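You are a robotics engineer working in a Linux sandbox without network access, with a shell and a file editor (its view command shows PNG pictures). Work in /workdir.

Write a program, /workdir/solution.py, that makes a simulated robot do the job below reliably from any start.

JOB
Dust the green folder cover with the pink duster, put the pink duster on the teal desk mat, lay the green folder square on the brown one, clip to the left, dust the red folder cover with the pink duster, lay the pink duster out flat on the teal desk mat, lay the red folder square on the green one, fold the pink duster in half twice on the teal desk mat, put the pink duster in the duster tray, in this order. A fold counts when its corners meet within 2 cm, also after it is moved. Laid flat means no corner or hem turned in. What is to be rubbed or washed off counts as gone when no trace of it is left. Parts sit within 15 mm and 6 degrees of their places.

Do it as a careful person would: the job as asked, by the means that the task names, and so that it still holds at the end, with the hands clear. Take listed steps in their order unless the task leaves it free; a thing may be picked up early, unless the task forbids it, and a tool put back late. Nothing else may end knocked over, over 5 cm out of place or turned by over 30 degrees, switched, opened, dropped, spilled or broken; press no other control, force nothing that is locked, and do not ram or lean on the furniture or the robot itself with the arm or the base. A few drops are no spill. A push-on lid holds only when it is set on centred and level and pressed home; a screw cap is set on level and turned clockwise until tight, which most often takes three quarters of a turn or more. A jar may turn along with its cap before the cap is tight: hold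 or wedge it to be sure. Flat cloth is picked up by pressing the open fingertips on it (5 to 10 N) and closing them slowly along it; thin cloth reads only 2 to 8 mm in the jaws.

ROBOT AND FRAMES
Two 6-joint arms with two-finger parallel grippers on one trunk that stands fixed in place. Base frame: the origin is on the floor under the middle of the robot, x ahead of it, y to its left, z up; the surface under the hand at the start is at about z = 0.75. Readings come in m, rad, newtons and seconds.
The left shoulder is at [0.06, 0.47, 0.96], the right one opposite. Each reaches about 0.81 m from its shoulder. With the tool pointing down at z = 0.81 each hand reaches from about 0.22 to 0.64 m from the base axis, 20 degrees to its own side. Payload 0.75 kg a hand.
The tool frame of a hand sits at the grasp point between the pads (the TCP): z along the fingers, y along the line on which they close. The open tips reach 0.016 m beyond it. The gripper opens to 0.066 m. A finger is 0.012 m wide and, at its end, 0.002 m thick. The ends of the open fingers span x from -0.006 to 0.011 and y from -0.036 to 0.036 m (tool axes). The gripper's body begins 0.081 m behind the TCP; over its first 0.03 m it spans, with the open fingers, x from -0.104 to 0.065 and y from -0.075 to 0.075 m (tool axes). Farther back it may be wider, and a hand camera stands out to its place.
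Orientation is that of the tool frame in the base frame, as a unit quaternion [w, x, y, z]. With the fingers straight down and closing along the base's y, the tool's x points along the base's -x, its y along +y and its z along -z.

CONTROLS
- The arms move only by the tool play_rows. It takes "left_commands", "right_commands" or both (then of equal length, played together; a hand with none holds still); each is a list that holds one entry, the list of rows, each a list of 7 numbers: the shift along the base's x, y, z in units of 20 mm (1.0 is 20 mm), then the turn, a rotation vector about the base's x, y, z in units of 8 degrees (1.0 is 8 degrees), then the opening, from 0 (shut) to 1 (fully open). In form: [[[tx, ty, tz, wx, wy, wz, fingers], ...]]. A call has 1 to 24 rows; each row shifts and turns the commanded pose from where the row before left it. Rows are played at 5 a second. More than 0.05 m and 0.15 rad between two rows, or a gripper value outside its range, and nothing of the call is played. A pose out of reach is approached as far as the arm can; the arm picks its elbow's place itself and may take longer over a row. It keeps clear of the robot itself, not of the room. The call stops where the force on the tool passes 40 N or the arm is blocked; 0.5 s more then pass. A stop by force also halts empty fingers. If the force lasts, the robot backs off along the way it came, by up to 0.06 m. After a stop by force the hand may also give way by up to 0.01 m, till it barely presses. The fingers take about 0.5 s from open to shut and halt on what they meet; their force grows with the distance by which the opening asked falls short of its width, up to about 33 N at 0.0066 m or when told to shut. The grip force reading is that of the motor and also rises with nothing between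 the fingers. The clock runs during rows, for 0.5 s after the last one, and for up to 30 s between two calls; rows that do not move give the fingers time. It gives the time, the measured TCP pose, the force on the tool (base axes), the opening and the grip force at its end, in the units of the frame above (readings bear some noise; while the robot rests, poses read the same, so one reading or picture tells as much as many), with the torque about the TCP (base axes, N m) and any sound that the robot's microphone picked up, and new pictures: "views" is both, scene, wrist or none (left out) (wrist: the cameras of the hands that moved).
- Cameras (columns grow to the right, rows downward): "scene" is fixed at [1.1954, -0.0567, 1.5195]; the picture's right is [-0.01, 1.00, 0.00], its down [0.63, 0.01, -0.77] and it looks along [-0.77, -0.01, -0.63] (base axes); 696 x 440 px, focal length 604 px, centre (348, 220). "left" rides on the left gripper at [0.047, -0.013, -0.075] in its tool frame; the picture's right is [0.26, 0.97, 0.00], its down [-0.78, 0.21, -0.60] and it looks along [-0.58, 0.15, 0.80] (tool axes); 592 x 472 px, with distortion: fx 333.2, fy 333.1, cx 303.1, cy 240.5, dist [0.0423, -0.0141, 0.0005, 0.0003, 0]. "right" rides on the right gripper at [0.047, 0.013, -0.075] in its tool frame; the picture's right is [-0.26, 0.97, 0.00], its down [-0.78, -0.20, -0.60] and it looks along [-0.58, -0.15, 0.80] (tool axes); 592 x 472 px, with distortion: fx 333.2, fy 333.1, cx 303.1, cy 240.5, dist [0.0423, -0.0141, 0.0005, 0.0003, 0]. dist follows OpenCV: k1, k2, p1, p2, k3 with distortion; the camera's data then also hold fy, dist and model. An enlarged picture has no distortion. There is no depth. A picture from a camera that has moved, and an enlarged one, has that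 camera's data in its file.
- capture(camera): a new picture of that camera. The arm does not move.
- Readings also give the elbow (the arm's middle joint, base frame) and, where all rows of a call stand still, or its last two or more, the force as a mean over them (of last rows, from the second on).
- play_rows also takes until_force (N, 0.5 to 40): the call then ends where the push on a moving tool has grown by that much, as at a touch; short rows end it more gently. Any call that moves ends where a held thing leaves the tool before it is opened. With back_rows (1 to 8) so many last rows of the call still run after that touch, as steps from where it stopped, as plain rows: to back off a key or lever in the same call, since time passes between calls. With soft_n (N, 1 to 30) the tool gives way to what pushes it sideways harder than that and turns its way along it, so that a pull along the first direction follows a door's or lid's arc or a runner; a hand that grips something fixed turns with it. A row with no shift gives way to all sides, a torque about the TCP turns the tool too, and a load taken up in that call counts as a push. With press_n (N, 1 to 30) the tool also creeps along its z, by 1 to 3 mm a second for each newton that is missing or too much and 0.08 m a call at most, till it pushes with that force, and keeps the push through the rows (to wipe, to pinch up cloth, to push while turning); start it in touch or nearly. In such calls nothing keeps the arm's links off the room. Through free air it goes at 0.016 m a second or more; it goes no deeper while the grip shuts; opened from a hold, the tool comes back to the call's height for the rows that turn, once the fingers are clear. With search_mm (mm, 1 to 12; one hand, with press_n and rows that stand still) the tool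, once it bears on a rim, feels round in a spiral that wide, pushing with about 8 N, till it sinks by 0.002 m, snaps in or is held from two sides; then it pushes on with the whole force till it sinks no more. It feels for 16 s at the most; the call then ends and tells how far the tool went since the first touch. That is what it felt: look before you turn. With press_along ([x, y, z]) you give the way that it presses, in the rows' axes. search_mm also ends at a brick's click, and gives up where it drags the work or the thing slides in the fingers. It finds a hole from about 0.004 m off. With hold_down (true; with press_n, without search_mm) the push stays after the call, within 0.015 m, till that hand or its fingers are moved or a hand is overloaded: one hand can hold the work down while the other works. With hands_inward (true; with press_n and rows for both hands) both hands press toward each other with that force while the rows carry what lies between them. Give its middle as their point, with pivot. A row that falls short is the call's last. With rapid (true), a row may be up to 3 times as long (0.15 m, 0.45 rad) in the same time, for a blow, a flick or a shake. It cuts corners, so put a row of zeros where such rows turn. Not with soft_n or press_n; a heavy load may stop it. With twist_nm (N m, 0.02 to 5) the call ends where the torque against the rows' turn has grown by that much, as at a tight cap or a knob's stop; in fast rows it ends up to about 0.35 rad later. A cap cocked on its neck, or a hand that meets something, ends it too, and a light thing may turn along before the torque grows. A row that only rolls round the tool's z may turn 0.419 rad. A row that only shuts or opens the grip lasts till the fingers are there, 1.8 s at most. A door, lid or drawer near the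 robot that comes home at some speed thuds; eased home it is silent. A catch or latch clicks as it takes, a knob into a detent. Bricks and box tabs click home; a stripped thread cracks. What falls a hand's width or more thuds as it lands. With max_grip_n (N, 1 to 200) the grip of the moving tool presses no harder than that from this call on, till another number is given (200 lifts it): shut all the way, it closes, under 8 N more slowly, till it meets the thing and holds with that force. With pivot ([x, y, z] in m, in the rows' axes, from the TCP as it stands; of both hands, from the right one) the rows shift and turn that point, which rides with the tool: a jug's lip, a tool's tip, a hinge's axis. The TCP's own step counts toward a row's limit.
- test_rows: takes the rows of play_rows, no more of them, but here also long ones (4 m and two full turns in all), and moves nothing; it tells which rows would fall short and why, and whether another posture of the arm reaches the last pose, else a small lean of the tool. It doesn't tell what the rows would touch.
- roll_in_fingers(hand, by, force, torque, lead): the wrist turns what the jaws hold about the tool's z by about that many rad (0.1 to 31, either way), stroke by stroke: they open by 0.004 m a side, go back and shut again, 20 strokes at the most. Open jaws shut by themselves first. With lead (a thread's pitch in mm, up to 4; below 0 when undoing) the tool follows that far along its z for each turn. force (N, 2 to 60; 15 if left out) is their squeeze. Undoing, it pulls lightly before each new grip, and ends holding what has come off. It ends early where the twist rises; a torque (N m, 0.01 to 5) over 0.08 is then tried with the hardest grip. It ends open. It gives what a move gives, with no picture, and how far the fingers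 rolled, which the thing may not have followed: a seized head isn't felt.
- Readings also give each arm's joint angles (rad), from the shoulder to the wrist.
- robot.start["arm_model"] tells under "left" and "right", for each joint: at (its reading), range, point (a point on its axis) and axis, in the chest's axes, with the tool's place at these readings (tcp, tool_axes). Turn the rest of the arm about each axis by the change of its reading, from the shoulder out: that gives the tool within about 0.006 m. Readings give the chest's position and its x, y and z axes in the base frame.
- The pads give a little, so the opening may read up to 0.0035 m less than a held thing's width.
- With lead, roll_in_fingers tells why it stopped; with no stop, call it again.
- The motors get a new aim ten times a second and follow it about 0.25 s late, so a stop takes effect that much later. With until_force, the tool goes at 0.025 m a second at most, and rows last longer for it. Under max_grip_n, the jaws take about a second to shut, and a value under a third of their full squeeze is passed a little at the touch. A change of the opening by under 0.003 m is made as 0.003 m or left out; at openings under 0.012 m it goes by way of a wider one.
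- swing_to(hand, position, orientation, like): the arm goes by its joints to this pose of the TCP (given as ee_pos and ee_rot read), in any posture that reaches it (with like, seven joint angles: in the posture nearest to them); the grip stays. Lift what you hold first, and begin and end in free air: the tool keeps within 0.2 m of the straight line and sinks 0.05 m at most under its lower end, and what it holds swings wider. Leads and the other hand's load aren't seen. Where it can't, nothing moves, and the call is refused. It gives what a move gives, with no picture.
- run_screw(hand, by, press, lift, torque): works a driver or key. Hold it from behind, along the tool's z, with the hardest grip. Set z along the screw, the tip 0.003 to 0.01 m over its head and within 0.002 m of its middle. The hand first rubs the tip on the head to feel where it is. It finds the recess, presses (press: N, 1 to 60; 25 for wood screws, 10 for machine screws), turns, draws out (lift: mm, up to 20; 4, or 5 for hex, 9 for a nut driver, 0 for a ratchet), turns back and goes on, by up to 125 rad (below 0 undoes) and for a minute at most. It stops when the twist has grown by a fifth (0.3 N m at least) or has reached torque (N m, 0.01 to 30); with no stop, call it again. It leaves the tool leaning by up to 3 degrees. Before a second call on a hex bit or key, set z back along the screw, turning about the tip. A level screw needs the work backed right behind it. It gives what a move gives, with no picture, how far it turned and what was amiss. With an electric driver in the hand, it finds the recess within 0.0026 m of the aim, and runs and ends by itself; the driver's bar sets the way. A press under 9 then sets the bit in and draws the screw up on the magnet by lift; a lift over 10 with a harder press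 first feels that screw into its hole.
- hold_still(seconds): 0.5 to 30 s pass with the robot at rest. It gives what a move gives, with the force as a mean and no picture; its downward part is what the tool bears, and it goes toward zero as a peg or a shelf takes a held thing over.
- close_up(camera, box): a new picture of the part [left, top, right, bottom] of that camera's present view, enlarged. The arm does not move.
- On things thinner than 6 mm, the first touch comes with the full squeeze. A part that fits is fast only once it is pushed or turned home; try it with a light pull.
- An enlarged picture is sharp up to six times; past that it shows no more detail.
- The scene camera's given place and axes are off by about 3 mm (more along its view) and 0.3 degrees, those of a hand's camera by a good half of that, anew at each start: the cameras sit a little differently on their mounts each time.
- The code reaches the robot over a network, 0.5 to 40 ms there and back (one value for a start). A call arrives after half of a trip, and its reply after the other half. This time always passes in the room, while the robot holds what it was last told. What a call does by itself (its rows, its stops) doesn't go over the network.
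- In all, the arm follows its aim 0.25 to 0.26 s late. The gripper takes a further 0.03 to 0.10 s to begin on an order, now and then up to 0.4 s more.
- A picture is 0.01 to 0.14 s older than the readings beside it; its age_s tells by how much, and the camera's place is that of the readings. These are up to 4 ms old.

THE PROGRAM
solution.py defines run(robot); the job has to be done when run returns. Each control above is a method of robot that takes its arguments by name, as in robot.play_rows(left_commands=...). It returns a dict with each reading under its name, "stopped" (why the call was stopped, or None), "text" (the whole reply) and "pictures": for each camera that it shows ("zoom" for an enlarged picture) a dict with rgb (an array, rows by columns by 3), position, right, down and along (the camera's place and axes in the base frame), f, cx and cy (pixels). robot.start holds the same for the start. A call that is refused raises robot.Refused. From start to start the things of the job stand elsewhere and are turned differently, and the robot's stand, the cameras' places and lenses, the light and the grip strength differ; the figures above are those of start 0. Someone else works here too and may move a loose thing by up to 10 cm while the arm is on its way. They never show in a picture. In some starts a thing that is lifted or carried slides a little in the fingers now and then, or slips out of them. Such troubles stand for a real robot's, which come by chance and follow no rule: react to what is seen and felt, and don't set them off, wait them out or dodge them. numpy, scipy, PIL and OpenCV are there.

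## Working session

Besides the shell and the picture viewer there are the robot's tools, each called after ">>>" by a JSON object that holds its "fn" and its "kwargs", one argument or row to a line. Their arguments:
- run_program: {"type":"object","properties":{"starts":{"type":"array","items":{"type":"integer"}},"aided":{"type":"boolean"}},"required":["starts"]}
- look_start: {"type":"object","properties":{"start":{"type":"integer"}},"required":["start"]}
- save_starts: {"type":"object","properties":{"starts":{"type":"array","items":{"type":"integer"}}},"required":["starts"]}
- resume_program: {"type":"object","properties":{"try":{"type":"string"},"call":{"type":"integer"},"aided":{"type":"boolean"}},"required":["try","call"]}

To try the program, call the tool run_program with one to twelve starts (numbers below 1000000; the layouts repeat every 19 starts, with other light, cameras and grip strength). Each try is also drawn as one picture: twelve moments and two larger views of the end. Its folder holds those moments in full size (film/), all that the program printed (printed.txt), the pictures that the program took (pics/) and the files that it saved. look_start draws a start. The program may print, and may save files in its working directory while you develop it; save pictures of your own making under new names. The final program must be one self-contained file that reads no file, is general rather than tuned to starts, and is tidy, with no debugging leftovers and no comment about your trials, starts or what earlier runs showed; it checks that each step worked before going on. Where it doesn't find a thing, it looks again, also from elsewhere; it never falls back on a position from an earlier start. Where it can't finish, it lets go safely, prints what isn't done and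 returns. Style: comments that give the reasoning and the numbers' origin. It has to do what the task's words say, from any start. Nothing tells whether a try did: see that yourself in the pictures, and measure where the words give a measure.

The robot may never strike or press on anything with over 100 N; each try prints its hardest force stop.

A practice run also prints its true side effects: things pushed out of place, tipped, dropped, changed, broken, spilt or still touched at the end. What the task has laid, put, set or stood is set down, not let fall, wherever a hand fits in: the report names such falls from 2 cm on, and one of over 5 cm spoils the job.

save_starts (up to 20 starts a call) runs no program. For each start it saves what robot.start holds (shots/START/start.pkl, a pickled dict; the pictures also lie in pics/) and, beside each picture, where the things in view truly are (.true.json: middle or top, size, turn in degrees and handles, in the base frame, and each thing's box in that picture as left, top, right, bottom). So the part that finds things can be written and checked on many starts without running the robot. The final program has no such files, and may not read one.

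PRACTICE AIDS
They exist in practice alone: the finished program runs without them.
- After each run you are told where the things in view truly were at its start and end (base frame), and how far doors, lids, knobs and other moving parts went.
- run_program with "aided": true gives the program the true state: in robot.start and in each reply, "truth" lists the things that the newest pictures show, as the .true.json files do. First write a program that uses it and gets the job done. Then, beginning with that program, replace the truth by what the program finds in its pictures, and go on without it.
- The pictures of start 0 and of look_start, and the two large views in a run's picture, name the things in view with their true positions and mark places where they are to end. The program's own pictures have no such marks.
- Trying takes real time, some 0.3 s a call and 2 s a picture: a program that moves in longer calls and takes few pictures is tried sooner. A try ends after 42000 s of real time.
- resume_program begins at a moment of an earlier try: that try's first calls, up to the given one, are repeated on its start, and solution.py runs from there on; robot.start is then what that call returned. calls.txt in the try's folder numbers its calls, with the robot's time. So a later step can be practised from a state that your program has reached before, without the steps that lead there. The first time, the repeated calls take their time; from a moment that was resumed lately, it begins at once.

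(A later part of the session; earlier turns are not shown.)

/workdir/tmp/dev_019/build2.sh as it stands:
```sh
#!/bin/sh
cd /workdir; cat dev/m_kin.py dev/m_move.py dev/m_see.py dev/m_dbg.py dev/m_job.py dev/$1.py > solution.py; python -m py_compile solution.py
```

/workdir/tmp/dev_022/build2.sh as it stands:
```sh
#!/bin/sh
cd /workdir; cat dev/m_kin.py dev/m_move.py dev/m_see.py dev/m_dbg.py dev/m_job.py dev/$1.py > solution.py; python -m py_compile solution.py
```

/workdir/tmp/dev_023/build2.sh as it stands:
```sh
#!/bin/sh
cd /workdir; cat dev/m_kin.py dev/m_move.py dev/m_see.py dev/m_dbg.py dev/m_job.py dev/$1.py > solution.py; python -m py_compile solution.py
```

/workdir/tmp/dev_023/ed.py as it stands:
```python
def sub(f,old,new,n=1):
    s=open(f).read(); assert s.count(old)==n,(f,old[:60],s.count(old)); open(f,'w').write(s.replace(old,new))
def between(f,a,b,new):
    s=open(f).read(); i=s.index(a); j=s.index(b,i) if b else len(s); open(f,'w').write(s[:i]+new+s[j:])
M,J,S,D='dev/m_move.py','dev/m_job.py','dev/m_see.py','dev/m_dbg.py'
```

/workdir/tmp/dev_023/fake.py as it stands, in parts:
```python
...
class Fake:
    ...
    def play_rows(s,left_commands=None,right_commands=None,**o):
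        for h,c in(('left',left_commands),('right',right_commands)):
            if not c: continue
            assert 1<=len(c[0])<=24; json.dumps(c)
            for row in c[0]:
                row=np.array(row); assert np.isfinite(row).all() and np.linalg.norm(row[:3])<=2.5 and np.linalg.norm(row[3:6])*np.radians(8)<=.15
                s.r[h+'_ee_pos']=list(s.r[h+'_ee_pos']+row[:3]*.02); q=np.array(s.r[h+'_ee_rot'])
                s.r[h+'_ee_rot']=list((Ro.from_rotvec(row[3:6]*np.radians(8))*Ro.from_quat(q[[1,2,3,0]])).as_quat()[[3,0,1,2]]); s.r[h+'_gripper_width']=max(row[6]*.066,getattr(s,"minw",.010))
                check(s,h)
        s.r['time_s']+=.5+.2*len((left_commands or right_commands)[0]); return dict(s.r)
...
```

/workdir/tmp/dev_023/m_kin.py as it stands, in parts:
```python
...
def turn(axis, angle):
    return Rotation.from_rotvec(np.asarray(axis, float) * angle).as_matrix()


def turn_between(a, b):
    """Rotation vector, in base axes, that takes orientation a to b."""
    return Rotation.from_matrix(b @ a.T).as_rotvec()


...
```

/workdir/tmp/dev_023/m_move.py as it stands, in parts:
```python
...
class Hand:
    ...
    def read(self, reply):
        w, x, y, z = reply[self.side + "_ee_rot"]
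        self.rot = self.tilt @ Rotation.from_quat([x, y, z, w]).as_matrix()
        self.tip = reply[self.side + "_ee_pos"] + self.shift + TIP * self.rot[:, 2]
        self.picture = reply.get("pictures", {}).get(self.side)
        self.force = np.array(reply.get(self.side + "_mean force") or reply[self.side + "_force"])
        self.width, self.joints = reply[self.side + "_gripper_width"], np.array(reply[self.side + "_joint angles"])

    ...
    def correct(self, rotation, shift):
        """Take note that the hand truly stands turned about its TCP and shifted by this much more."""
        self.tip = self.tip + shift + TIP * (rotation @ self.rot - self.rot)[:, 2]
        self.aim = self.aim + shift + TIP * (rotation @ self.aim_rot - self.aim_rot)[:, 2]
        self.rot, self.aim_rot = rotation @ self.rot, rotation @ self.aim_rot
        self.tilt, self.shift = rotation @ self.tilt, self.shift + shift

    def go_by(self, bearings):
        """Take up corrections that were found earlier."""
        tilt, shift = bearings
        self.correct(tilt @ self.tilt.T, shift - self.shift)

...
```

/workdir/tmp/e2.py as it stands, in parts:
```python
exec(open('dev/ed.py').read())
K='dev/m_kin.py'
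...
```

```bash
cd /workdir && sed -n 800,1062p dev/m_job.py; cat dev/m_kin.py dev/m_dbg.py
```

```text
        wall = folder.at(-0.04, self.slid[colour] - FOLDER_SIZE[1] / 2 - TAB, -FOLDER_THICKNESS - 0.025)
        block = wall - 0.005 * folder.left + upper_side(rot) * JAW / 2
        if hold_tray:
            self.right.go_by(self.sloping or self.right.upright)
            away = (0.05 + self.slid[colour]) * folder.left
            paths.append(self.right.path().to(block - away - 0.04 * folder.left + 0.10 * Z, rot, JAW).to(block - away + 0.015 * Z, rot, step=0.025))
        play(*paths)
        if self.desk.has_moved(colour, folder):
            raise Failed(f"the {colour} folder was moved")
        if hold_tray:
            steer((self.right, block - 0.025 * folder.left + 0.003 * Z, rot))
            steer((self.right, block, rot), step=0.008)
        push(self.left, folder.at(0, FOLDER_SIZE[1] / 2), -folder.left, distance, pusher, JAW)
        log("slid", at=folder) #D
        if hold_tray:
            play(self.right.path().by(-0.08 * folder.left + 0.008 * Z, step=0.015))
        park(self.left, self.right)
        return self.desk.find(colour, folder.middle[2], to_right(folder, distance))

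    def slide_out(self, colour, folder):
        """Slide the folder until a finger fits under its tab and the right hand reaches there; returns where it
        then lies. At first the green one overhangs the red one by 28 mm, and the red one lies flush with the tray."""
        goal = min((0.046 if colour == "red" else 0.032) + 0.006 * self.missed[colour], 0.058)
        for farther in np.arange(0, 0.051, 0.002):
            if self.right.reaches(*tab_grip(to_right(folder, goal - self.slid[colour] + farther), 0)[:2]):
                break
        if colour == "green":
            # Its middle stays 3 cm inside the red one, so that it cannot tip.
            goal = min(goal + farther, 0.068)
        elif farther > 0.007 and not self.tray_drawn:
            # Pushed out farther, the red one would ride up the finger at the tray; so the tray first goes along.
            folder, self.tray_drawn = self.push_spine(colour, folder, farther, False), True
        short = 0.0
        for _ in range(3):
            distance = goal - self.slid[colour]
            if distance < 0.007:
                break
            was, folder = folder, self.push_spine(colour, folder, distance + short, colour == "red")
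            gained = np.clip(-was.local(folder.middle)[1], 0, distance + 0.03)
            self.slid[colour] += gained
            short = np.clip(short + distance - gained, 0, 0.010)
        return folder

    def take_bearings(self, colour, folder, doubt, reach):
        """Correct the right hand's readings by where its camera sees the folder.
        Sloping, the hand is up to 3 cm from where it would be by its upright bearings."""
        hand = self.right
        rotation, shift, support = fit_camera_to_folder(hand.view(), colour, folder, hand.tcp, doubt, reach)
        note("# bearings", support, mm(shift), np.degrees(Rotation.from_matrix(rotation).as_rotvec()).round(1)) #D
        keep("V1" if reach > 40 else "V2", hand.view(), dict(folder=folder.__dict__, colour=colour)) #D
        if support >= 80:
            hand.correct(rotation, shift)
            self.sloping = hand.bearings

    def pick(self, colour, folder):
        """Take the folder by its tab, deeper after each miss, and lift it."""
        hand, aim = self.right, to_right(folder, -0.003 * self.missed[colour])
        tip, rot, snug = tab_grip(aim, 0)
        back = -rot[:, 2]
        hand.go_by(self.sloping or hand.upright)
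        play(hand.path().to(tip + 0.11 * back + 0.07 * Z, rot, snug + 0.015), views="wrist")
        if self.desk.has_moved(colour, folder):
            raise Failed(f"the {colour} folder was moved")
        self.take_bearings(colour, folder, (0.012, 0.06), 70)
        play(hand.path().to(tip + 0.11 * back, rot, step=0.025), views="wrist")
        self.take_bearings(colour, folder, (0.004, 0.015), 16)
        steer((hand, tip + 0.065 * back, rot), step=0.015)
        steer((hand, tip + 0.02 * back, rot), step=0.012)
        steer((hand, tip, rot), step=0.010)
        log("tab", at=folder) #D
        path, lag = hand.path().to(grip=snug, rows=2), np.clip(hand.aim - hand.tip, -0.012, 0.012)
        for share in np.linspace(0, 1, 8)[1:]:
            tip, rot, snug = tab_grip(aim, share)
            path.to(tip + lag + 0.010 * Z, rot, snug - 0.004, step=0.015)
        self.taken_from = folder
        play(path.to(grip=0).to(rows=3), max_grip_n=200)
        log("raised", at=folder) #D
        if not 0.009 < hand.width < 0.020:
            self.missed[colour] += 1
            raise Failed(f"the {colour} folder is not in the jaws")
        hand.holding = True
        play(hand.path().by(0.055 * Z - 0.015 * folder.left, step=0.02))

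    def carry_over(self, place):
        tip, rot, _ = tab_grip(place, 1)
        play(self.right.path().to(at_height(tip, max(self.right.aim[2], tip[2] + 0.08)), rot, step=0.03))
        log("carried", at=place) #D

    def put(self, place):
        """Set the spine down first, then lower the tab, which ends overhanging, with the lower finger free.
        In this posture the hand may truly be 25 mm lower than it reads. So the jaws open wide enough for
        the lower finger to meet the desk before the upper one levers the folder up, and go down in steps."""
        hand = self.right
        tip, rot, _ = tab_grip(place, 1)
        steer((hand, tip + 0.04 * Z, rot), step=0.015)
        lag = np.clip(hand.aim - hand.tip, -0.012, 0.012)
        play(hand.path().to(tip + lag + 0.004 * Z, rot, step=0.008))
        hand.holding, self.taken_from = False, None
        path = hand.path()
        for share in np.linspace(1, 0, 8)[1:]:
            tip, rot, snug = tab_grip(place, share)
            more = 0.014 * (1 - share)
            path.to(tip + lag + upper_side(rot) * more / 2 + 0.010 * Z, rot, snug + 0.006 + more, step=0.012)
        play(path)
        feel_down(hand, 0.006, 6, 6.5)
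        log("lowered", at=place) #D
        path = hand.path().to(at_height(hand.aim, hand.tip[2] + 0.007), rows=2)
        play(path.by(-0.07 * place.left, step=0.012).by(0.10 * Z - 0.015 * place.left))
        park(hand)

    def put_back(self):
        """Lay the folder in the jaws down where it was taken from."""
        place = self.taken_from
        self.carry_over(place)
        self.put(place)

    def square(self, colour, onto):
        """Push the folder by its edges until it lies square on the top of the stack."""
        under = self.stack_top
        place = under.moved(0, 0, z=FOLDER_THICKNESS)
        folder = self.desk.find(colour, place.middle[2], to_right(place, OVERHANG))
        extra = {}      # for each way of pushing, by how much it has fallen short
        for attempt in range(14):
            log("square", at=place) #D
            ahead, left, _ = folder.local(place.middle)
            point, outward, dragged = self.desk.protrusion(onto, under)
            note("# protrudes", round(dragged * 1000), outward.round()) #D
            if dragged > 0.010 and attempt < 9:
                # It has taken the lower one along, which is pushed back.
                rot = pointing(np.degrees(under.yaw) + 90 * (abs(outward @ under.left) > 0.5))
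                push(self.right, point, -outward, dragged, rot, 0.03, FOLDER_THICKNESS)
                folder = folder.moved(*(-outward * dragged)[:2])
                if outward @ under.left > 0.5 and left + dragged > 0.012:
                    # It has caught on the lower one's hinge seam, and needs a run-up to get over that.
                    push(self.right, folder.at(0, FOLDER_SIZE[1] / 2), -folder.left, 0.025, rot, JAW)
                    folder = to_right(folder, 0.025)
                park(self.right)
                folder = self.desk.find(colour, place.middle[2], folder)
                continue
            twist = place.yaw - folder.yaw
            if np.hypot(ahead, left) > 0.13:
                raise Failed(f"the {colour} folder is not on the stack")
            # Well inside the 15 mm and 6 degrees allowed, which leaves room for the camera's error.
            slack = 1.0 if attempt < 4 else 1.6
            if np.hypot(ahead, left) < 0.006 * slack and abs(twist) < np.radians(2.4) * slack:
                return folder
            if abs(ahead) > abs(left) + 0.12 * abs(twist):
                way, direction = ("ahead", np.sign(ahead)), np.sign(ahead) * folder.ahead
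                point, distance = folder.middle - direction * FOLDER_SIZE[0] / 2, abs(ahead)
                rot, opening = pointing(np.degrees(folder.yaw)), JAW
            else:
                # A push off the middle turns the folder; 0.027 m2 is its gyration about the pushed edge.
                # The step at the tab's end is avoided.
                station = np.clip(0.027 * twist / (left or 1e-6), -0.14, 0.14)
                station = max(station, 0.016) if station > -0.004 else min(station, -0.024)
                distance = left + station * twist
                way, direction = ("left", np.sign(distance)), np.sign(distance) * folder.left
                tab = TAB if station < 0 < distance else 0.0
                point, distance = folder.at(station, 0) - direction * (FOLDER_SIZE[1] / 2 + tab), abs(distance)
                rot, opening = pointing(np.degrees(folder.yaw) + 90), 0.0
            push(self.right, point, direction, max(distance + extra.get(way, 0), 0.001), rot, opening)
            park(self.right)
            pushed, folder = folder.local(point), self.desk.find(colour, place.middle[2], folder.moved(*(direction * distance)[:2]))
            extra[way] = extra.get(way, 0) + np.clip(distance - (folder.at(*pushed) - point) @ direction, -0.005, 0.005)
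        raise Failed(f"the {colour} folder does not lie square")

    def stack(self, colour, height, onto, onto_height):
        """Lay the folder on the top of the stack. Called again, it goes on from where the folder then is."""
        if self.stack_top is None:
            self.stack_top = self.desk.find(onto, onto_height, self.desk.mat.moved(0, -0.335))
        folder = self.desk.find(colour, height)
        if np.linalg.norm((folder.middle - self.stack_top.middle)[:2]) > 0.15:
            if self.tray is None:
                self.tray = to_right(folder, -0.012)
            # Only on the tray is there room for a finger beneath it.
            if self.dropped and folder.middle[1] < self.tray.middle[1] - 0.15:
                raise Failed(f"the {colour} folder has fallen where it cannot be picked up")
            folder = self.slide_out(colour, folder)
            self.stack_top = self.desk.find(onto, onto_height, self.stack_top)
            self.pick(colour, folder)
            self.carry_over(self.beside_stack())
            # The carried folder hides and shades much of the stack, so only a large move is believed.
            self.stack_top = self.desk.follow(onto, self.stack_top, 0.025)
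            self.put(self.beside_stack())
        # The bottom of the stack may stay where it is now; a folder that has shifted on it is pushed back.
        self.stack_top = self.desk.follow(onto, self.stack_top, 0.008 if onto == "brown" else 0.030)
        self.stack_top = self.square(colour, onto)

    def replace_tray(self):
        """If the tray has gone along with the red folder, draw it back by its left wall."""
        for _ in range(3):
            tray = self.desk.find("pale", TRAY_TOP, self.tray)
            off = tray.local(self.tray.middle)[1]
            log("tray", at=tray) #D
            if off < 0.025:
                return
            push(self.left, tray.at(0, TRAY_SIZE[1] / 2 - 0.004), tray.left, min(off - 0.010, 0.06), pointing(np.degrees(tray.yaw) - 90), JAW)
            park(self.left)

    def beside_stack(self):
        return to_right(self.stack_top.moved(0, 0, z=FOLDER_THICKNESS), OVERHANG)


# ----------------------------------------------------------------------------- the job

# The tops of the folders: brown on another one, red on the tray, and green on red.
BROWN_TOP, RED_TOP, GREEN_TOP = TABLE_TOP + 2 * FOLDER_THICKNESS, TRAY_TOP + FOLDER_THICKNESS, TRAY_TOP + 2 * FOLDER_THICKNESS


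def let_go_safely(duster, folders):
    """After a step has gone wrong: set down what is held and take the hands clear."""
    if folders.taken_from is not None and duster.right.holding:
        if duster.right.width > 0.009:
            folders.put_back()
        else:
            folders.dropped = True
    folders.taken_from = None
    duster.set_down()
    for hand in duster.hands:
        # A sloping hand may have a finger under a folder, so it draws back before it rises.
        sloping = hand.rot[2, 2] > -0.65
        path = hand.path().to(hand.tip + 0.006 * Z, grip=max(hand.grip, 0.05 if sloping else 0.03), rows=3)
        play(path.by(-0.07 * level(hand.rot[:, 2]) if sloping else 0.05 * Z, step=0.015))
    park(*duster.hands)


def run(robot):
    desk = Desk(robot, Hand(robot, LEFT), Hand(robot, RIGHT))
    duster, folders = Duster(desk), Folders(desk)
    G["job"] = duster #D
    steps = {
        "clear the view": lambda: park(*duster.hands),
        "find the desk mat": desk.find_mat,
        "dust the green cover": lambda: duster.dust("green", GREEN_TOP),
        "put the duster on the mat": duster.lay_flat,
        "lay the green folder on the brown one": lambda: folders.stack("green", GREEN_TOP, "brown", BROWN_TOP),
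        "dust the red cover": lambda: duster.dust("red", RED_TOP),
        "lay the duster out flat": duster.lay_flat,
        "lay the red folder on the green one": lambda: folders.stack("red", RED_TOP, "green", BROWN_TOP + FOLDER_THICKNESS),
        "put the tray back in its place": folders.replace_tray,
        "fold the duster twice": duster.fold_twice,
        "put the duster in the tray": lambda: duster.into_tray(folders.tray),
    }
    steps = choose(steps, duster, folders) #D
    for index, (name, step) in enumerate(steps.items()):
        for _ in range(3):
            note("###", name) #D
            try:
                step()
                break
            except (Failed, robot.Refused) as trouble:
                note(traceback.format_exc()) #D
                print(f"Could not {name}: {trouble}")
            for _ in range(3):
                try:
                    let_go_safely(duster, folders)
                    break
                except (Failed, robot.Refused) as trouble:
                    print(f"While taking the hands clear: {trouble}")
        else:
            print("Not done: " + "; ".join(list(steps)[index:]) + ".")
            return
    print("Done.")
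import copy
import re

import numpy as np
import cv2
from scipy import ndimage, optimize
from scipy.spatial.transform import Rotation

LEFT, RIGHT = "left", "right"
X, Y, Z = np.eye(3)
TIP = 0.016             # the fingertips lie this far beyond the TCP
JAW = 0.066             # full opening

# Link lengths and joint ranges as given in robot.start["arm_model"].
SHOULDER = {LEFT: np.array([0.06, 0.47, 0.96]), RIGHT: np.array([0.06, -0.47, 0.96])}
UPPER_ARM, FOREARM, HAND = 0.3059, 0.3000, 0.1997
UPPER_ARM_AT_ZERO = 1.3747          # elevation of the upper arm when its joint reads zero
JOINT_LOW = np.array([-3.05, -1.81, 0.035, -3.05, -1.83, -3.05])
JOINT_HIGH = np.array([3.05, 1.22, 3.10, 3.05, 2.19, 3.05])
LINK_TO_TOOL = np.array([[0.0, 0, 1], [0, 1, 0], [-1, 0, 0]])
WRIST_REACH = 0.590                 # short of the stretched arm (0.606), where it cannot be steered
DOWN = np.diag([-1.0, 1.0, -1.0])   # fingers down, closing along y


def vec(*values):
    return np.array(values, float)


def unit(v):
    return np.asarray(v, float) / np.linalg.norm(v)


def at_height(point, z):
    return vec(point[0], point[1], z)


def turn(axis, angle):
    return Rotation.from_rotvec(np.asarray(axis, float) * angle).as_matrix()


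def turn_between(a, b):
    """Rotation vector, in base axes, that takes orientation a to b."""
    return Rotation.from_matrix(b @ a.T).as_rotvec()


def spare_reach(to_wrist):
    """How much farther from the shoulder the wrist could go before the arm is stretched or the
    upper arm comes down to its stop; near there it sinks by 1 rad for each 0.14 m."""
    distance = np.linalg.norm(to_wrist, axis=-1)
    elevation = np.arcsin(to_wrist[..., 2] / distance) + np.arccos(np.minimum(distance / (UPPER_ARM + FOREARM), 1))
    return np.minimum(WRIST_REACH - distance, 0.14 * (elevation - 0.17))


def forward(side, q):
    """TCP, tool axes and Jacobian for joint angles in the right arm's sense."""
    yaw = turn(Z, q[0])
    upper = yaw @ turn(Y, q[1] - UPPER_ARM_AT_ZERO)
    fore = yaw @ turn(Y, q[1] + q[2] - np.pi / 2)
    link = fore @ turn(X, q[3]) @ turn(Y, q[4])
    shoulder = SHOULDER[side]
    elbow = shoulder + UPPER_ARM * upper[:, 0]
    wrist = elbow + FOREARM * fore[:, 0]
    tcp = wrist + HAND * link[:, 0]
    axes = [Z, yaw[:, 1], yaw[:, 1], fore[:, 0], link[:, 1], link[:, 0]]
    points = [shoulder, shoulder, elbow, wrist, wrist, wrist]
    jacobian = np.array([np.r_[np.cross(a, tcp - p), a] for a, p in zip(axes, points)]).T
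    return tcp, link @ turn(X, q[5]) @ LINK_TO_TOOL, jacobian


def inverse(side, tcp, rot):
    """Joint angles with the elbow up and the wrist bent downward."""
    to_wrist = tcp - HAND * rot[:, 2] - SHOULDER[side]
    length = min(np.linalg.norm(to_wrist), UPPER_ARM + FOREARM - 1e-6)
    slope = np.arctan2(to_wrist[2], np.hypot(*to_wrist[:2]))
    upper = slope + np.arccos((UPPER_ARM**2 + length**2 - FOREARM**2) / (2 * UPPER_ARM * length))
    fore = slope - np.arccos((FOREARM**2 + length**2 - UPPER_ARM**2) / (2 * FOREARM * length))
    yaw = np.arctan2(to_wrist[1], to_wrist[0])
    wrist = (turn(Z, yaw) @ turn(Y, -fore)).T @ rot @ LINK_TO_TOOL.T
    pitch = UPPER_ARM_AT_ZERO - upper
    return np.r_[yaw, pitch, np.pi / 2 - pitch - fore, Rotation.from_matrix(wrist).as_euler("XYX")]


import time, pickle, sys, traceback
from collections import namedtuple
Goal=namedtuple('Goal','hand tip')
np.set_printoptions(precision=4,suppress=True,linewidth=200)
LOG=[]; G={}
def note(*a):
    with open('trace.txt','a') as f: print(*[str(x).replace(', ',' ') for x in a],file=f)
def mm(v): return np.round(np.asarray(v)*1000).astype(int).tolist()
def aided(): return 'truth' in G['job'].desk.robot.start
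def trace(h,l,options):
    s=h.side
    f=sys._getframe(2)
    while f.f_code.co_name in('to','by','play','steer','travel','go','rub_along'): f=f.f_back
    extra=(l['stopped'] or '')[:90]+' '.join(x.replace('approached as far as the arm can','')[:140] for x in l['text'].split('\n') if 'reach' in x or 'sound' in x or 'heard' in x)
    q=l[s+'_joint angles']
    note(f"{sys._getframe(1).f_code.co_name=='settle' and 'SWING ' or ''}{f.f_code.co_name[:10]}:{f.f_lineno} t={l['time_s']:.1f} {s[0]} {mm(h.tip)} e={mm(h.tip-h.aim)} ln={np.degrees(np.arccos(np.clip(-h.rot[2,2],-1,1))):.0f} F={np.round(h.force).astype(int).tolist()} w={h.width*1000:.1f} g={l[s+'_grasp_force']:.0f} {'q4=%.1f'%q[4] if abs(q[4])>1.7 else ''} {extra}")
def keep(tag,view,things):
    """saves a view with the truth, for offline tests"""
    n=G['n']=G.get('n',0)+1; v=copy.copy(view); name=f'v{n:03d}_{tag.split()[0]}_{view.hand or "scene"}'
    cv2.imwrite(name+'.png',np.clip(view.rgb[...,::-1],0,255).astype('u1')); v.rgb=None
    pickle.dump(dict(view=v.__dict__,truth=things,mat=G['job'].desk.mat and G['job'].desk.mat.__dict__,hands={h.side:(h.tip,h.rot,h.width) for h in G['job'].hands}),open(name+'.pkl','wb'))
def truth_now(tag,at=None,half=.22):
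    j=G['job']; at=at or j.desk.mat; save=tag.split()[0] in('laid','carried','lowered','strip','dragged','fold2','wall','end','slid','raised','square','tab')
    if not(aided() or save): return {}
    r=j.desk.robot.close_up(camera='scene',box=j.desk.whole.box([at.at(u,v,w) for u in(-half,half) for v in(-half,half) for w in(0,.06)]))
    G['things']=T={t['name']:t for t in r.get('truth',[]) if 'centre' in t}
    if save: keep(tag,View(r['pictures']['zoom'],j.desk.gain),T)
    if 'own_corners' in T.get('pink duster',{}): G['o']=np.array(T['pink duster']['own_corners'])
    if 'teal desk mat' in T and j.desk.mat is not None and at is j.desk.mat and 'bias' not in G: G['bias']=(j.desk.mat.middle-T['teal desk mat']['centre'])*[1,1,0]; note('# bias',mm(G['bias']))
    return T
def show_cloth(tag,T):
    if 'own_corners' in T.get('pink duster',{}):
        o=G['o']; t=T['pink duster']; g=max(np.linalg.norm((a-b)[:2]) for a in o for b in o)
        note('##',tag,mm(o),t['lies_open'],t['top_z'],f'gap={g*1000:.0f}' if g<.1 else '')
def log(tag,bites=(),at=None,wrist=False,cloth=False):
    j=G['job']
    for b in bites: note('# off',tag,b.hand.side,mm(b.hand.tip-b.tip),'w',round(b.hand.width*1000,1))
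    if tag in('down','low','lifted','shut') and len(bites)>1: return
    T=truth_now(tag,at)
    for h in ([b.hand for b in bites] or [h for h in j.hands if h.holding] if wrist is True else wrist or []): keep(tag,h.view(),T)
    if at is None or cloth: show_cloth(tag,T)
    if at is not None and T:
        note('##',tag,*[f"{n[:5] if 'folder' in n else 'tray'}{mm(t['centre'])}{t['yaw']+90:.0f}/{t['tilt']}" for n,t in T.items() if 'yaw' in t and (n.endswith('folder') or 'duster tray' in n) and np.linalg.norm(np.array(t['centre'])[:2]-at.middle[:2])<.15])
def note_corners(tag,corners,which,fresh=True):
    if fresh:
        T=truth_now(tag); show_cloth(tag.split()[0],T)
        if tag in('wrist','bottom'):
            for h in G['job'].hands: keep(tag,h.view(),T)
    if 'o' in G: note('# err',tag,*[None if c is None else mm((c-G['o'][k]-G.get('bias',0))[:2]) for c,k in zip(corners,which)])
    else: note('# at',tag,*[None if c is None else mm(c[:2]) for c in corners])
def note_find(desk,how,colour,pose,share):
    note('## find',how,colour,mm(pose.middle),round(np.degrees(pose.yaw),1),round(share,2))
def inspect(j,hand,corner,across,seen):
    T=truth_now('inspect',Pose(*corner,0)); show_cloth('inspect',T); ahead=np.cross(across,Z); T['packet']=corner,across
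    keep('inspectA',hand.view(),T); note('# seen',None if seen is None else mm([(seen-corner)@ahead,(seen-corner)@across]),'across',across[:2].round(3),'corner',mm(corner[:2]-G.get('bias',np.zeros(3))[:2]))
def note_dust(dusty,before,after):
    note('# dust total med',round(np.nanmedian(dusty-after),3),'hidden',np.isnan(dusty-after).sum(),'low',[(i//6,i%6,int((dusty-after)[i]*1000)) for i in np.flatnonzero(dusty-after<.05).tolist()][:14],
         'changed',[(i//6,i%6,int((before-after)[i]*1000)) for i in np.flatnonzero(before-after>.012).tolist()][:14])
def choose(steps,duster,folders): return steps
KEYS={(444,249):0,(444,271):1,(463,272):2,(436,216):3,(386,151):4,(399,188):5,(411,171):6,(458,252):7,(439,227):8,(451,164):9,(385,102):10,(504,257):11,(481,257):12,(499,256):13,(402,167):14,(439,226):15,(424,273):16,(491,262):17,(459,271):18}
def layout(robot):
    g=[t for t in robot.start['truth'] if t['name']=='green folder' and 'centre' in t][0]['centre']
    return min(KEYS.items(),key=lambda e:np.hypot(e[0][0]-g[0]*1000,e[0][1]-g[1]*1000))[1]
```

```bash
cd /workdir && sh dev/build2.sh xf && sed -i 's/row=np.array(row); assert np.isfinite(row).all() and np.linalg.norm(row\[:3\])<=2.5 and np.linalg.norm(row\[3:6\])\*np.radians(8)<=.15/&,(h,row,np.linalg.norm(row[:3])*.02,np.linalg.norm(row[3:6])*np.radians(8))/' dev/fake.py && time python dev/fake.py 11 14 2>&1 | tail -40
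```

```text
  soft the red folder was not found
  soft the duster does not lie flat
  soft x
  soft x
  soft the duster is not in the tray
Traceback (most recent call last):
  File "/workdir/solution.py", line 1741, in g
    try: f()
         ~^^
  File "/workdir/solution.py", line 1753, in <lambda>
    d=lambda:(setattr(duster,'packet',(duster.desk.mat.at(-.13,-.145),Y)),duster.into_tray(folders.tray)))
                                                                          ~~~~~~~~~~~~~~~~^^^^^^^^^^^^^^
  File "/workdir/solution.py", line 1401, in into_tray
    raise Failed("the duster is not in the tray")
solution.Failed: the duster is not in the tray

During handling of the above exception, another exception occurred:

Traceback (most recent call last):
  File "/workdir/dev/fake.py", line 36, in <module>
    f=Fake(int(n)); f.bad={}; solution.run(f); print(n,'t',round(f.r['time_s'])); [print('   ',k,v) for k,v in f.bad.items()]
                              ~~~~~~~~~~~~^^^
  File "/workdir/solution.py", line 1722, in run
    step()
    ~~~~^^
  File "/workdir/solution.py", line 1742, in g
    except Failed as e: print('  soft',e); let_go_safely(duster,folders)
                                           ~~~~~~~~~~~~~^^^^^^^^^^^^^^^^
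  File "/workdir/solution.py", line 1697, in let_go_safely
    park(*duster.hands)
    ~~~~^^^^^^^^^^^^^^^
  File "/workdir/solution.py", line 703, in park
    play(*paths)
    ~~~~^^^^^^^^
  File "/workdir/solution.py", line 240, in play
    reply = paths[0].hand.robot.play_rows(**commands, **wanted)
  File "/workdir/dev/fake.py", line 17, in play_rows
    row=np.array(row); assert np.isfinite(row).all() and np.linalg.norm(row[:3])<=2.5 and np.linalg.norm(row[3:6])*np.radians(8)<=.15,(h,row,np.linalg.norm(row[:3])*.02,np.linalg.norm(row[3:6])*np.radians(8))
                              ^^^^^^^^^^^^^^^^^^^^^^^^^^^^^^^^^^^^^^^^^^^^^^^^^^^^^^^^^^^^^^^^^^^^^^^^^^^^^^^^^^^^^^^^^^^^^^^^^^^^^^^
AssertionError: ('right', array([-0.2908, -0.6783, -0.2204,  1.6433, -0.6506,  0.0759,  1.    ]), np.float64(0.015404537738880399), np.float64(0.24699917583279943))
real	0m56.164s
user	0m54.421s
sys	0m1.660s
```

```bash
cd /workdir && python - <<'E'
exec(open('dev/ed.py').read())
sub(M,"self.correct(tilt @ self.tilt.T, shift - self.shift)","self.correct(turn(turn_between(self.tilt, tilt), 1), shift - self.shift)")
E
sh dev/build2.sh xf && time python dev/fake.py 11 14 2>&1 | tail -60; cat dev/m_see.py
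```

```text
  soft dust is left on the green cover
  soft the duster does not lie flat
  soft the green folder is not on the stack
  soft the red folder was not found
  soft the duster does not lie flat
  soft the red folder was not found
  soft the duster does not lie flat
  soft x
  soft x
Done.
11 t 1927
    ('l', 'into_tray', '[]') ([0.44, -0.17, 0.85], [-1.0, 1.1, 0.9, -0.1, 0.2, -1.0])
    ('l', 'into_tray', '[1]') ([0.45, -0.2, 0.84], [-1.0, 1.2, 0.7, -1.8, 0.0, 0.7])
  soft dust is left on the green cover
  soft the duster does not lie flat
  soft the green folder is not on the stack
  soft the red folder was not found
  soft the duster does not lie flat
  soft the red folder was not found
  soft the duster does not lie flat
  soft x
  soft x
  soft the duster is not in the tray
Done.
14 t 1904
    ('r', 'rub', '[]') ([0.24, -0.1, 0.9], [1.2, 0.0, 2.2, -0.4, 0.3, -0.0])
    ('l', 'lay_by_corner', 'far') ([0.45, -0.2, 1.14], [-1.1, 1.1, 0.2, 0.1, 0.4, 0.6])
    ('l', 'lay_by_corner', '[]') ([0.45, -0.2, 1.11], [-1.1, 0.9, 0.6, 2.8, 0.1, -2.1])
    ('l', 'take_packet', '[]') ([0.36, -0.2, 0.78], [-1.2, 1.2, 0.8, 0.7, 0.3, -1.9])
    ('l', 'take_packet', '[1]') ([0.36, -0.21, 0.78], [-1.2, 1.2, 0.9, 1.7, 0.1, -2.8])
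    ('l', 'take_packet', '[1, 5]') ([0.36, -0.22, 0.79], [-1.2, 1.2, 0.8, 1.9, 0.1, -3.0])
    ('l', 'into_tray', '[]') ([0.36, -0.22, 0.84], [-1.2, 1.1, 0.9, 1.1, 0.1, -2.3])
    ('l', 'into_tray', '[1]') ([0.39, -0.24, 0.85], [-1.2, 1.3, 0.6, 1.9, 0.0, -2.9])
    ('l', 'into_tray', 'far') ([0.4, -0.26, 0.84], [-1.1, 1.5, 0.2, 0.2, 0.1, -1.3])


# ----------------------------------------------------------------------------- seeing

# Sizes (length along x, width along y) and heights of the things of the job, in m.
TABLE_TOP, MAT_TOP, CLOTH_TOP = 0.750, 0.754, 0.759
MAT_SIZE, FOLDER_SIZE, TRAY_SIZE = (0.33, 0.37), (0.365, 0.233), (0.29, 0.225)
FOLDER_THICKNESS, TAB, TRAY_TOP = 0.014, 0.011, 0.785
MAT_COLOUR = vec(69, 117, 111)          # in neutral light
DESK = (0.12, 0.90, -0.90, 0.55)        # the part of the desk that is searched: x and y ranges


class Pose:
    """Where a flat thing lies: its middle, at the height of its top, and its turn about z."""

    def __init__(self, x, y, z, yaw):
        self.middle, self.yaw = vec(x, y, z), yaw
        self.axes = turn(Z, yaw)
        self.ahead, self.left = self.axes[:, 0], self.axes[:, 1]

    def at(self, ahead, left, up=0.0):
        return self.middle + self.axes @ vec(ahead, left, up)

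    def local(self, point):
        return (point - self.middle) @ self.axes

    def moved(self, x, y, yaw=0.0, z=0.0):
        return Pose(*(self.middle + vec(x, y, z)), self.yaw + yaw)


class View:
    """A picture with its camera; tells where points of the base frame lie in it."""

    def __init__(self, picture, gain=1.0, hand=None):
        self.hand = hand
        self.rgb = np.float32(picture["rgb"] * np.asarray(gain))
        self.position = np.array(picture["position"], float)
        self.axes = np.array([picture["right"], picture["down"], picture["along"]], float)
        self.focal = vec(picture["f"], picture.get("fy", picture["f"]))
        self.centre = vec(picture["cx"], picture["cy"])
        self.dist = np.array(picture.get("dist", np.zeros(5)), float)

    def corrected(self, rotation=np.eye(3), about=np.zeros(3), shift=np.zeros(3)):
        """The same picture from a camera turned about a point and shifted."""
        view = copy.copy(self)
        view.position = about + rotation @ (self.position - about) + shift
        view.axes = self.axes @ rotation.T
        return view

    def pixels(self, points):
        local = (np.asarray(points) - self.position) @ self.axes.T
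        flat = local[..., :2] / np.maximum(local[..., 2:], 1e-3)
        square = np.minimum((flat**2).sum(-1, keepdims=True), 2.5)
        # The tangential terms shift a point by under half a pixel and are left out.
        return flat * (1 + self.dist[0] * square + self.dist[1] * square**2) * self.focal + self.centre - 0.5

    def sample(self, image, points):
        """Values of a picture-sized array at the points; NaN outside the picture."""
        uv = self.pixels(points)
        return ndimage.map_coordinates(image, [uv[..., 1], uv[..., 0]], order=1, cval=np.nan, output=np.float32)

    def box(self, points, margin=6):
        uv = self.pixels(points)
        size = self.rgb.shape[1::-1]
        low = np.clip(uv.min(0) - margin, 0, np.subtract(size, 40))
        high = np.clip(uv.max(0) + margin, low + 40, size)
        return [int(v) for v in (*low, *high)]


def ramp(value, low, high):
    return np.clip((value - low) / (high - low), 0, 1)


def likeness(view, colour):
    """How much each pixel has the colour, 0 to 1. Ratios of channels stand up to exposure and shade;
    the limits lie midway between the ratios of the things that have to be told apart."""
    r, g, b = np.moveaxis(cv2.GaussianBlur(view.rgb, (0, 0), 0.8) + 8, -1, 0)
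    green_red, green_blue = np.log(g / r), np.log(g / b)
    if colour == "teal":
        return ramp(green_red, 0.13, 0.36) * ramp(green_blue, 0.42, 0.28)
    if colour == "green":
        return ramp(green_red, 0.20, 0.45) * ramp(green_blue, 0.22, 0.34)
    if colour == "red":
        return ramp(-green_red, 0.55, 0.75) * ramp(green_blue, 0.45, 0.30) * ramp(r, 45, 70)
    if colour == "brown":
        return ramp(-green_red, 0.14, 0.24) * ramp(-green_red, 0.75, 0.60) * ramp(green_blue, 0.22, 0.34) * ramp(r, 70, 95)
    pale = ramp(np.minimum(r, b), 72, 108) * ramp(green_red, 0.30, 0.15) * ramp(green_blue, 0.34, 0.22)
    return pale * ramp(-green_red, 0.05, 0.11) * ramp(green_blue, 0.10, 0.04) if colour == "pink" else pale


def colour_gain(view, mat):
    """Factors for red, green and blue that take out a camera's cast, from the rim of the mat."""
    rim = mat.middle + (MAT_OUTLINE[0] - 0.008 * MAT_OUTLINE[1]) @ mat.axes.T
    rim = rim[view.sample(likeness(view, "teal"), rim) > 0.8]
    if len(rim) < 10:
        return 1.0
    return MAT_COLOUR / [np.median(view.sample(view.rgb[..., channel], rim)) for channel in range(3)]


class Plan:
    """A level grid in the base frame, to look at a picture from above."""

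    def __init__(self, pose, x0, x1, y0, y1, cell):
        self.cell = cell
        ahead, left = np.meshgrid(np.arange(x0, x1, cell), np.arange(y0, y1, cell), indexing="ij")
        self.local = np.stack([ahead, left, np.zeros_like(left)], -1)
        self.points = pose.middle + self.local @ pose.axes.T

    @classmethod
    def of_desk(cls, height, cell=0.004):
        return cls(Pose(0, 0, height, 0), *DESK, cell)


def largest_patch(mask):
    labels, count = ndimage.label(mask)
    return labels == 1 + np.bincount(labels.ravel())[1:].argmax() if count else mask


def outline(corners, spacing=0.008):
    """Points along a counter-clockwise polygon, with their outward normals."""
    corners = np.array([(*corner, 0.0) for corner in corners])
    points, normals = [], []
    for a, b in zip(corners, np.roll(corners, -1, 0)):
        count = max(1, int(np.linalg.norm(b - a) / spacing))
        points += [a + (b - a) * (i + 0.5) / count for i in range(count)]
        normals += [np.cross(unit(b - a), Z)] * count
    return np.array(points), np.array(normals)


def rectangle(length, width):
    return [(length / 2, -width / 2), (length / 2, width / 2), (-length / 2, width / 2), (-length / 2, -width / 2)]


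MAT_OUTLINE = outline(rectangle(*MAT_SIZE))
TRAY_OUTLINE = outline(rectangle(*TRAY_SIZE))
FOLDER_CORNERS = rectangle(*FOLDER_SIZE)[:3] + [
    (-FOLDER_SIZE[0] / 2, -FOLDER_SIZE[1] / 2 - TAB), (-0.008, -FOLDER_SIZE[1] / 2 - TAB), (0.002, -FOLDER_SIZE[1] / 2)]
FOLDER_OUTLINE = outline(FOLDER_CORNERS)


def silhouette(view, pose, shape, thickness, stretch=(0, 0)):
    """A thing's outline in the base frame; on sides that face the camera it runs along the thing's foot."""
    points, normals = pose.middle + shape[0] * (1 + vec(*stretch, 0)) @ pose.axes.T, shape[1] @ pose.axes.T
    return points - thickness * Z * (((view.position - points) * normals).sum(1, keepdims=True) > 0), normals


def edge_contrast(view, image, pose, shape, gap, thickness):
    """Mean of inside less outside along a thing's silhouette; it peaks at the thing's true pose."""
    points, normals = silhouette(view, pose, shape, thickness)
    offsets = gap * vec(0.2, 0.6, 1.0)[:, None, None] * normals
    values = view.sample(image, np.array([points - offsets, points + offsets]))
    return np.nan_to_num(values[0] - values[1]).mean()


def climb(score, start, steps, gaps):
    """Maximise score(parameters, gap) by pattern search; the steps shrink with the gap."""
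    best = np.array(start, float)
    for gap in gaps:
        value = score(best, gap)
        for scale in (0.6, 0.3, 0.12):
            for _ in range(25):
                moves = np.diag(steps) * gap * scale
                trials = np.r_[best + moves, best - moves]
                values = np.array([score(trial, gap) for trial in trials])
                # Moving along all rising axes at once gets along ridges that no single axis follows.
                slope = values[:len(best)] - values[len(best):]
                joint = best + slope / (np.abs(slope).max() + 1e-12) @ moves
                trials, values = np.r_[trials, [joint]], np.r_[values, score(joint, gap)]
                if values.max() <= value + 1e-6:
                    break
                best, value = trials[values.argmax()], values.max()
    return best, value


def fit_pose(view, image, guess, shape, thickness, gaps=(0.016, 0.008, 0.004)):
    def score(change, gap):
        return edge_contrast(view, image, guess.moved(*change), shape, gap, thickness)

    change, value = climb(score, np.zeros(3), (1, 1, 6), gaps)
    return guess.moved(*change), value


def search_pose(view, image, height, size, shape, thickness, turns=range(-45, 46, 3)):
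    """Try the thing's outline all over the desk, then refine the best places."""
    plan = Plan.of_desk(height - thickness / 2)
    seen = view.sample(image, plan.points)
    known, seen = np.isfinite(seen).astype(np.float32), np.nan_to_num(seen)
    found = []
    for yaw in np.radians(turns):
        window = Plan(Pose(0, 0, 0, -yaw), -0.24, 0.2401, -0.24, 0.2401, plan.cell).points
        outside = np.maximum(np.abs(window[..., 0]) - size[0] / 2, np.abs(window[..., 1]) - size[1] / 2)
        kernel = np.where(np.abs(outside) < 0.018, -np.sign(outside), 0).astype(np.float32)
        match = cv2.filter2D(seen - 0.5 * known, -1, kernel, borderType=cv2.BORDER_CONSTANT)
        found.append((match.max(), Pose(*plan.points.reshape(-1, 3)[match.argmax(), :2], height, yaw)))
    found.sort(key=lambda entry: -entry[0])
    return max((fit_pose(view, image, pose, shape, thickness) for _, pose in found[:3]), key=lambda entry: entry[1])


# The open fingers as the right hand's camera sees them (pixels); the left hand's are their mirror image.
FINGERS = ([(0, 285), (190, 192), (205, 225), (155, 472), (0, 472)], [(405, 128), (606, 135), (606, 472), (580, 472), (405, 170)])


def without_fingers(image, side):
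    if side is None:
        return image
    mask = np.zeros(image.shape, np.uint8)
    for finger in map(np.array, FINGERS):
        cv2.fillPoly(mask, [(finger if side == RIGHT else (606, 0) + finger * (-1, 1)).astype(np.int32)], 1)
    return np.where(cv2.dilate(mask, np.ones((25, 25), np.uint8)), np.nan, image)


def find_edges(image, view, points, normals, reach):
    """For each outline point, the pixel along its normal where the image falls off most steeply."""
    uv = view.pixels(points)
    along = view.pixels(points + 0.001 * np.cross(Z, normals)) - uv
    across = along[:, ::-1] * (1, -1) / (np.linalg.norm(along, axis=1, keepdims=True) + 1e-12)
    across *= np.sign((across * (view.pixels(points + 0.001 * normals) - uv)).sum(1, keepdims=True))
    steps = np.arange(-reach - 3, reach + 4.0)
    line = uv[:, None] + steps[None, :, None] * across[:, None]
    profile = ndimage.map_coordinates(image, [line[..., 1], line[..., 0]], order=1, cval=np.nan)
    fall = np.nan_to_num(sum(profile[:, i:i - 6] - profile[:, 6 - i:len(steps) - i] for i in range(3))) / 3
    steps = steps[3:-3]
    best = (fall - 0.002 * np.abs(steps)).argmax(1)
    found = (fall[np.arange(len(best)), best] > 0.45) & ((points - view.position) @ view.axes[2] > 0.03)
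    weight = np.where(np.abs(steps - steps[best][:, None]) <= 2, np.maximum(fall - 0.3, 0), 0)
    offset = (weight * steps).sum(1) / (weight.sum(1) + 1e-9)
    return found, (uv + offset[:, None] * across)[found], across[found]


def fit_edges(model, image, doubt, reaches):
    """Parameters that bring an outline onto the edges in a picture, and which of its points then lie on one.
    model(parameters) gives the view, the points and their normals; doubt is how far each parameter may be
    from zero, and settles what the edges leave open. The edges are sought within ever fewer pixels."""
    change = np.zeros(len(doubt))
    for reach in reaches:
        found, edges, across = find_edges(image, *model(change), reach)

        def misfit(change):
            view, points, _ = model(change)
            return np.r_[((view.pixels(points[found]) - edges) * across).sum(1) / 2, change / doubt]

        fit = optimize.least_squares(misfit, change, loss="soft_l1" if reach > 6 else "cauchy", x_scale=doubt)
        change = fit.x
    found[found] = np.abs(fit.fun[:-len(doubt)]) < 0.75
    return change, found


def fit_camera(view, image, pose, shape, thickness, about, doubt, reach=45):
    """Turn about a point and shift of a camera that make it see a thing where that is,
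    and the number of outline points that agree."""
    def model(change):
        return view.corrected(turn(change[3:], 1), about, change[:3]), *silhouette(view, pose, shape, thickness)

    change, found = fit_edges(model, image, np.repeat(doubt, 3), [r for r in (70, 45, 30, 16, 8, 5, 4) if r <= reach])
    return turn(change[3:], 1), change[:3], found.sum()


def fit_camera_to_mat(view, mat, about, doubt):
    return fit_camera(view, without_fingers(likeness(view, "teal"), view.hand), mat, MAT_OUTLINE, MAT_TOP - TABLE_TOP, about, doubt)


def fit_camera_to_folder(view, colour, folder, about, doubt, reach):
    """From close by and from the side, the lower cover shows beside the top one, but in its shade."""
    image = without_fingers(likeness(view, colour), view.hand)
    brightness = cv2.GaussianBlur(view.rgb, (0, 0), 0.8).max(-1)
    on_cover = brightness[np.nan_to_num(image) > 0.9]
    image = image * ramp(brightness / (np.percentile(on_cover, 70) if len(on_cover) else 128), 0.42, 0.66)
    return fit_camera(view, image, folder, outline(FOLDER_CORNERS, 0.003), 0.0, about, doubt, reach)


def refine_pose(view, image, pose, shape, thickness, tilt_doubt):
    """The pose from the edges alone, and the share of the outline that is seen. The size may be off by
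    the percent that the camera's place makes of it, and the camera may be tilted by about tilt_doubt."""
    def model(change):
        tilted = view.corrected(turn(vec(*change[5:], 0), 1), view.position)
        return tilted, *silhouette(view, pose.moved(*change[:3]), shape, thickness, change[3:5])

    change, found = fit_edges(model, image, vec(0.03, 0.03, 0.1, 0.006, 0.006, tilt_doubt, tilt_doubt), (20, 12, 7, 4))
    return pose.moved(*change[:3]), found.mean()


def lit_face(view, image, pose, size):
    """The likeness of a thing without its shaded sides, which have two thirds of its top's brightness."""
    brightness = cv2.GaussianBlur(view.rgb, (0, 0), 0.8).max(-1)
    inside = Plan(pose, -0.4 * size[0], 0.4 * size[0], -0.4 * size[1], 0.4 * size[1], 0.01).points
    seen = view.sample(brightness, inside)[view.sample(image, inside) > 0.5]
    share = brightness / (np.median(seen) if len(seen) else 128)
    return image * ramp(share, 0.66, 0.86) * ramp(share, 1.45, 1.25)


def spine_zone(view, pose):
    """The pixels around a folder's spine."""
    corners = [pose.at(u * FOLDER_SIZE[0] / 2, FOLDER_SIZE[1] / 2 + v, -w) for u in (-1, 1) for v in (-0.012, 0.03) for w in (0, FOLDER_THICKNESS)]
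    hull = cv2.convexHull(np.clip(view.pixels(corners), -1e4, 1e4).astype(np.int32))
    return cv2.fillConvexPoly(np.zeros(view.rgb.shape[:2], np.uint8), hull, 1) > 0


def find_hem(view, image, point, outward, reach, thickness):
    """How far outward of the point the cloth ends, along 16 mm of its edge, and how clearly (0 to 1).
    The point is at the height of the cloth's top; an edge that faces the camera shows its foot."""
    point = point - thickness * Z * ((view.position - point) @ outward > 0)
    steps = np.arange(-reach - 0.004, reach + 0.004, 0.0005)
    grid = point + steps[:, None, None] * outward + np.linspace(-0.008, 0.008, 9)[:, None] * np.cross(Z, outward)
    fall = np.nan_to_num(np.correlate(view.sample(image, grid).mean(1), np.repeat([1, -1], 8) / 8))
    best = fall.argmax()
    return steps[best + 8] - 0.00025, fall[best]


def find_corner(view, image, guess, first, second, thickness=0.006, reach=0.03):
    """The corner of the cloth whose edges face those two ways, or None if it is not near the guess."""
    corner, clarity = guess, []
    for outward, other, inset, within in ((first, second, reach + 0.005, reach), (second, first, 0.014, reach),
                                          (first, second, 0.014, 0.010), (second, first, 0.012, 0.006)):
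        offset, fall = find_hem(view, image, corner - inset * other, outward, within, thickness)
        corner = corner + offset * outward
        clarity.append(fall)
    return corner if min(clarity[2:]) > 0.35 else None
real	0m53.076s
user	0m52.227s
sys	0m0.982s
```

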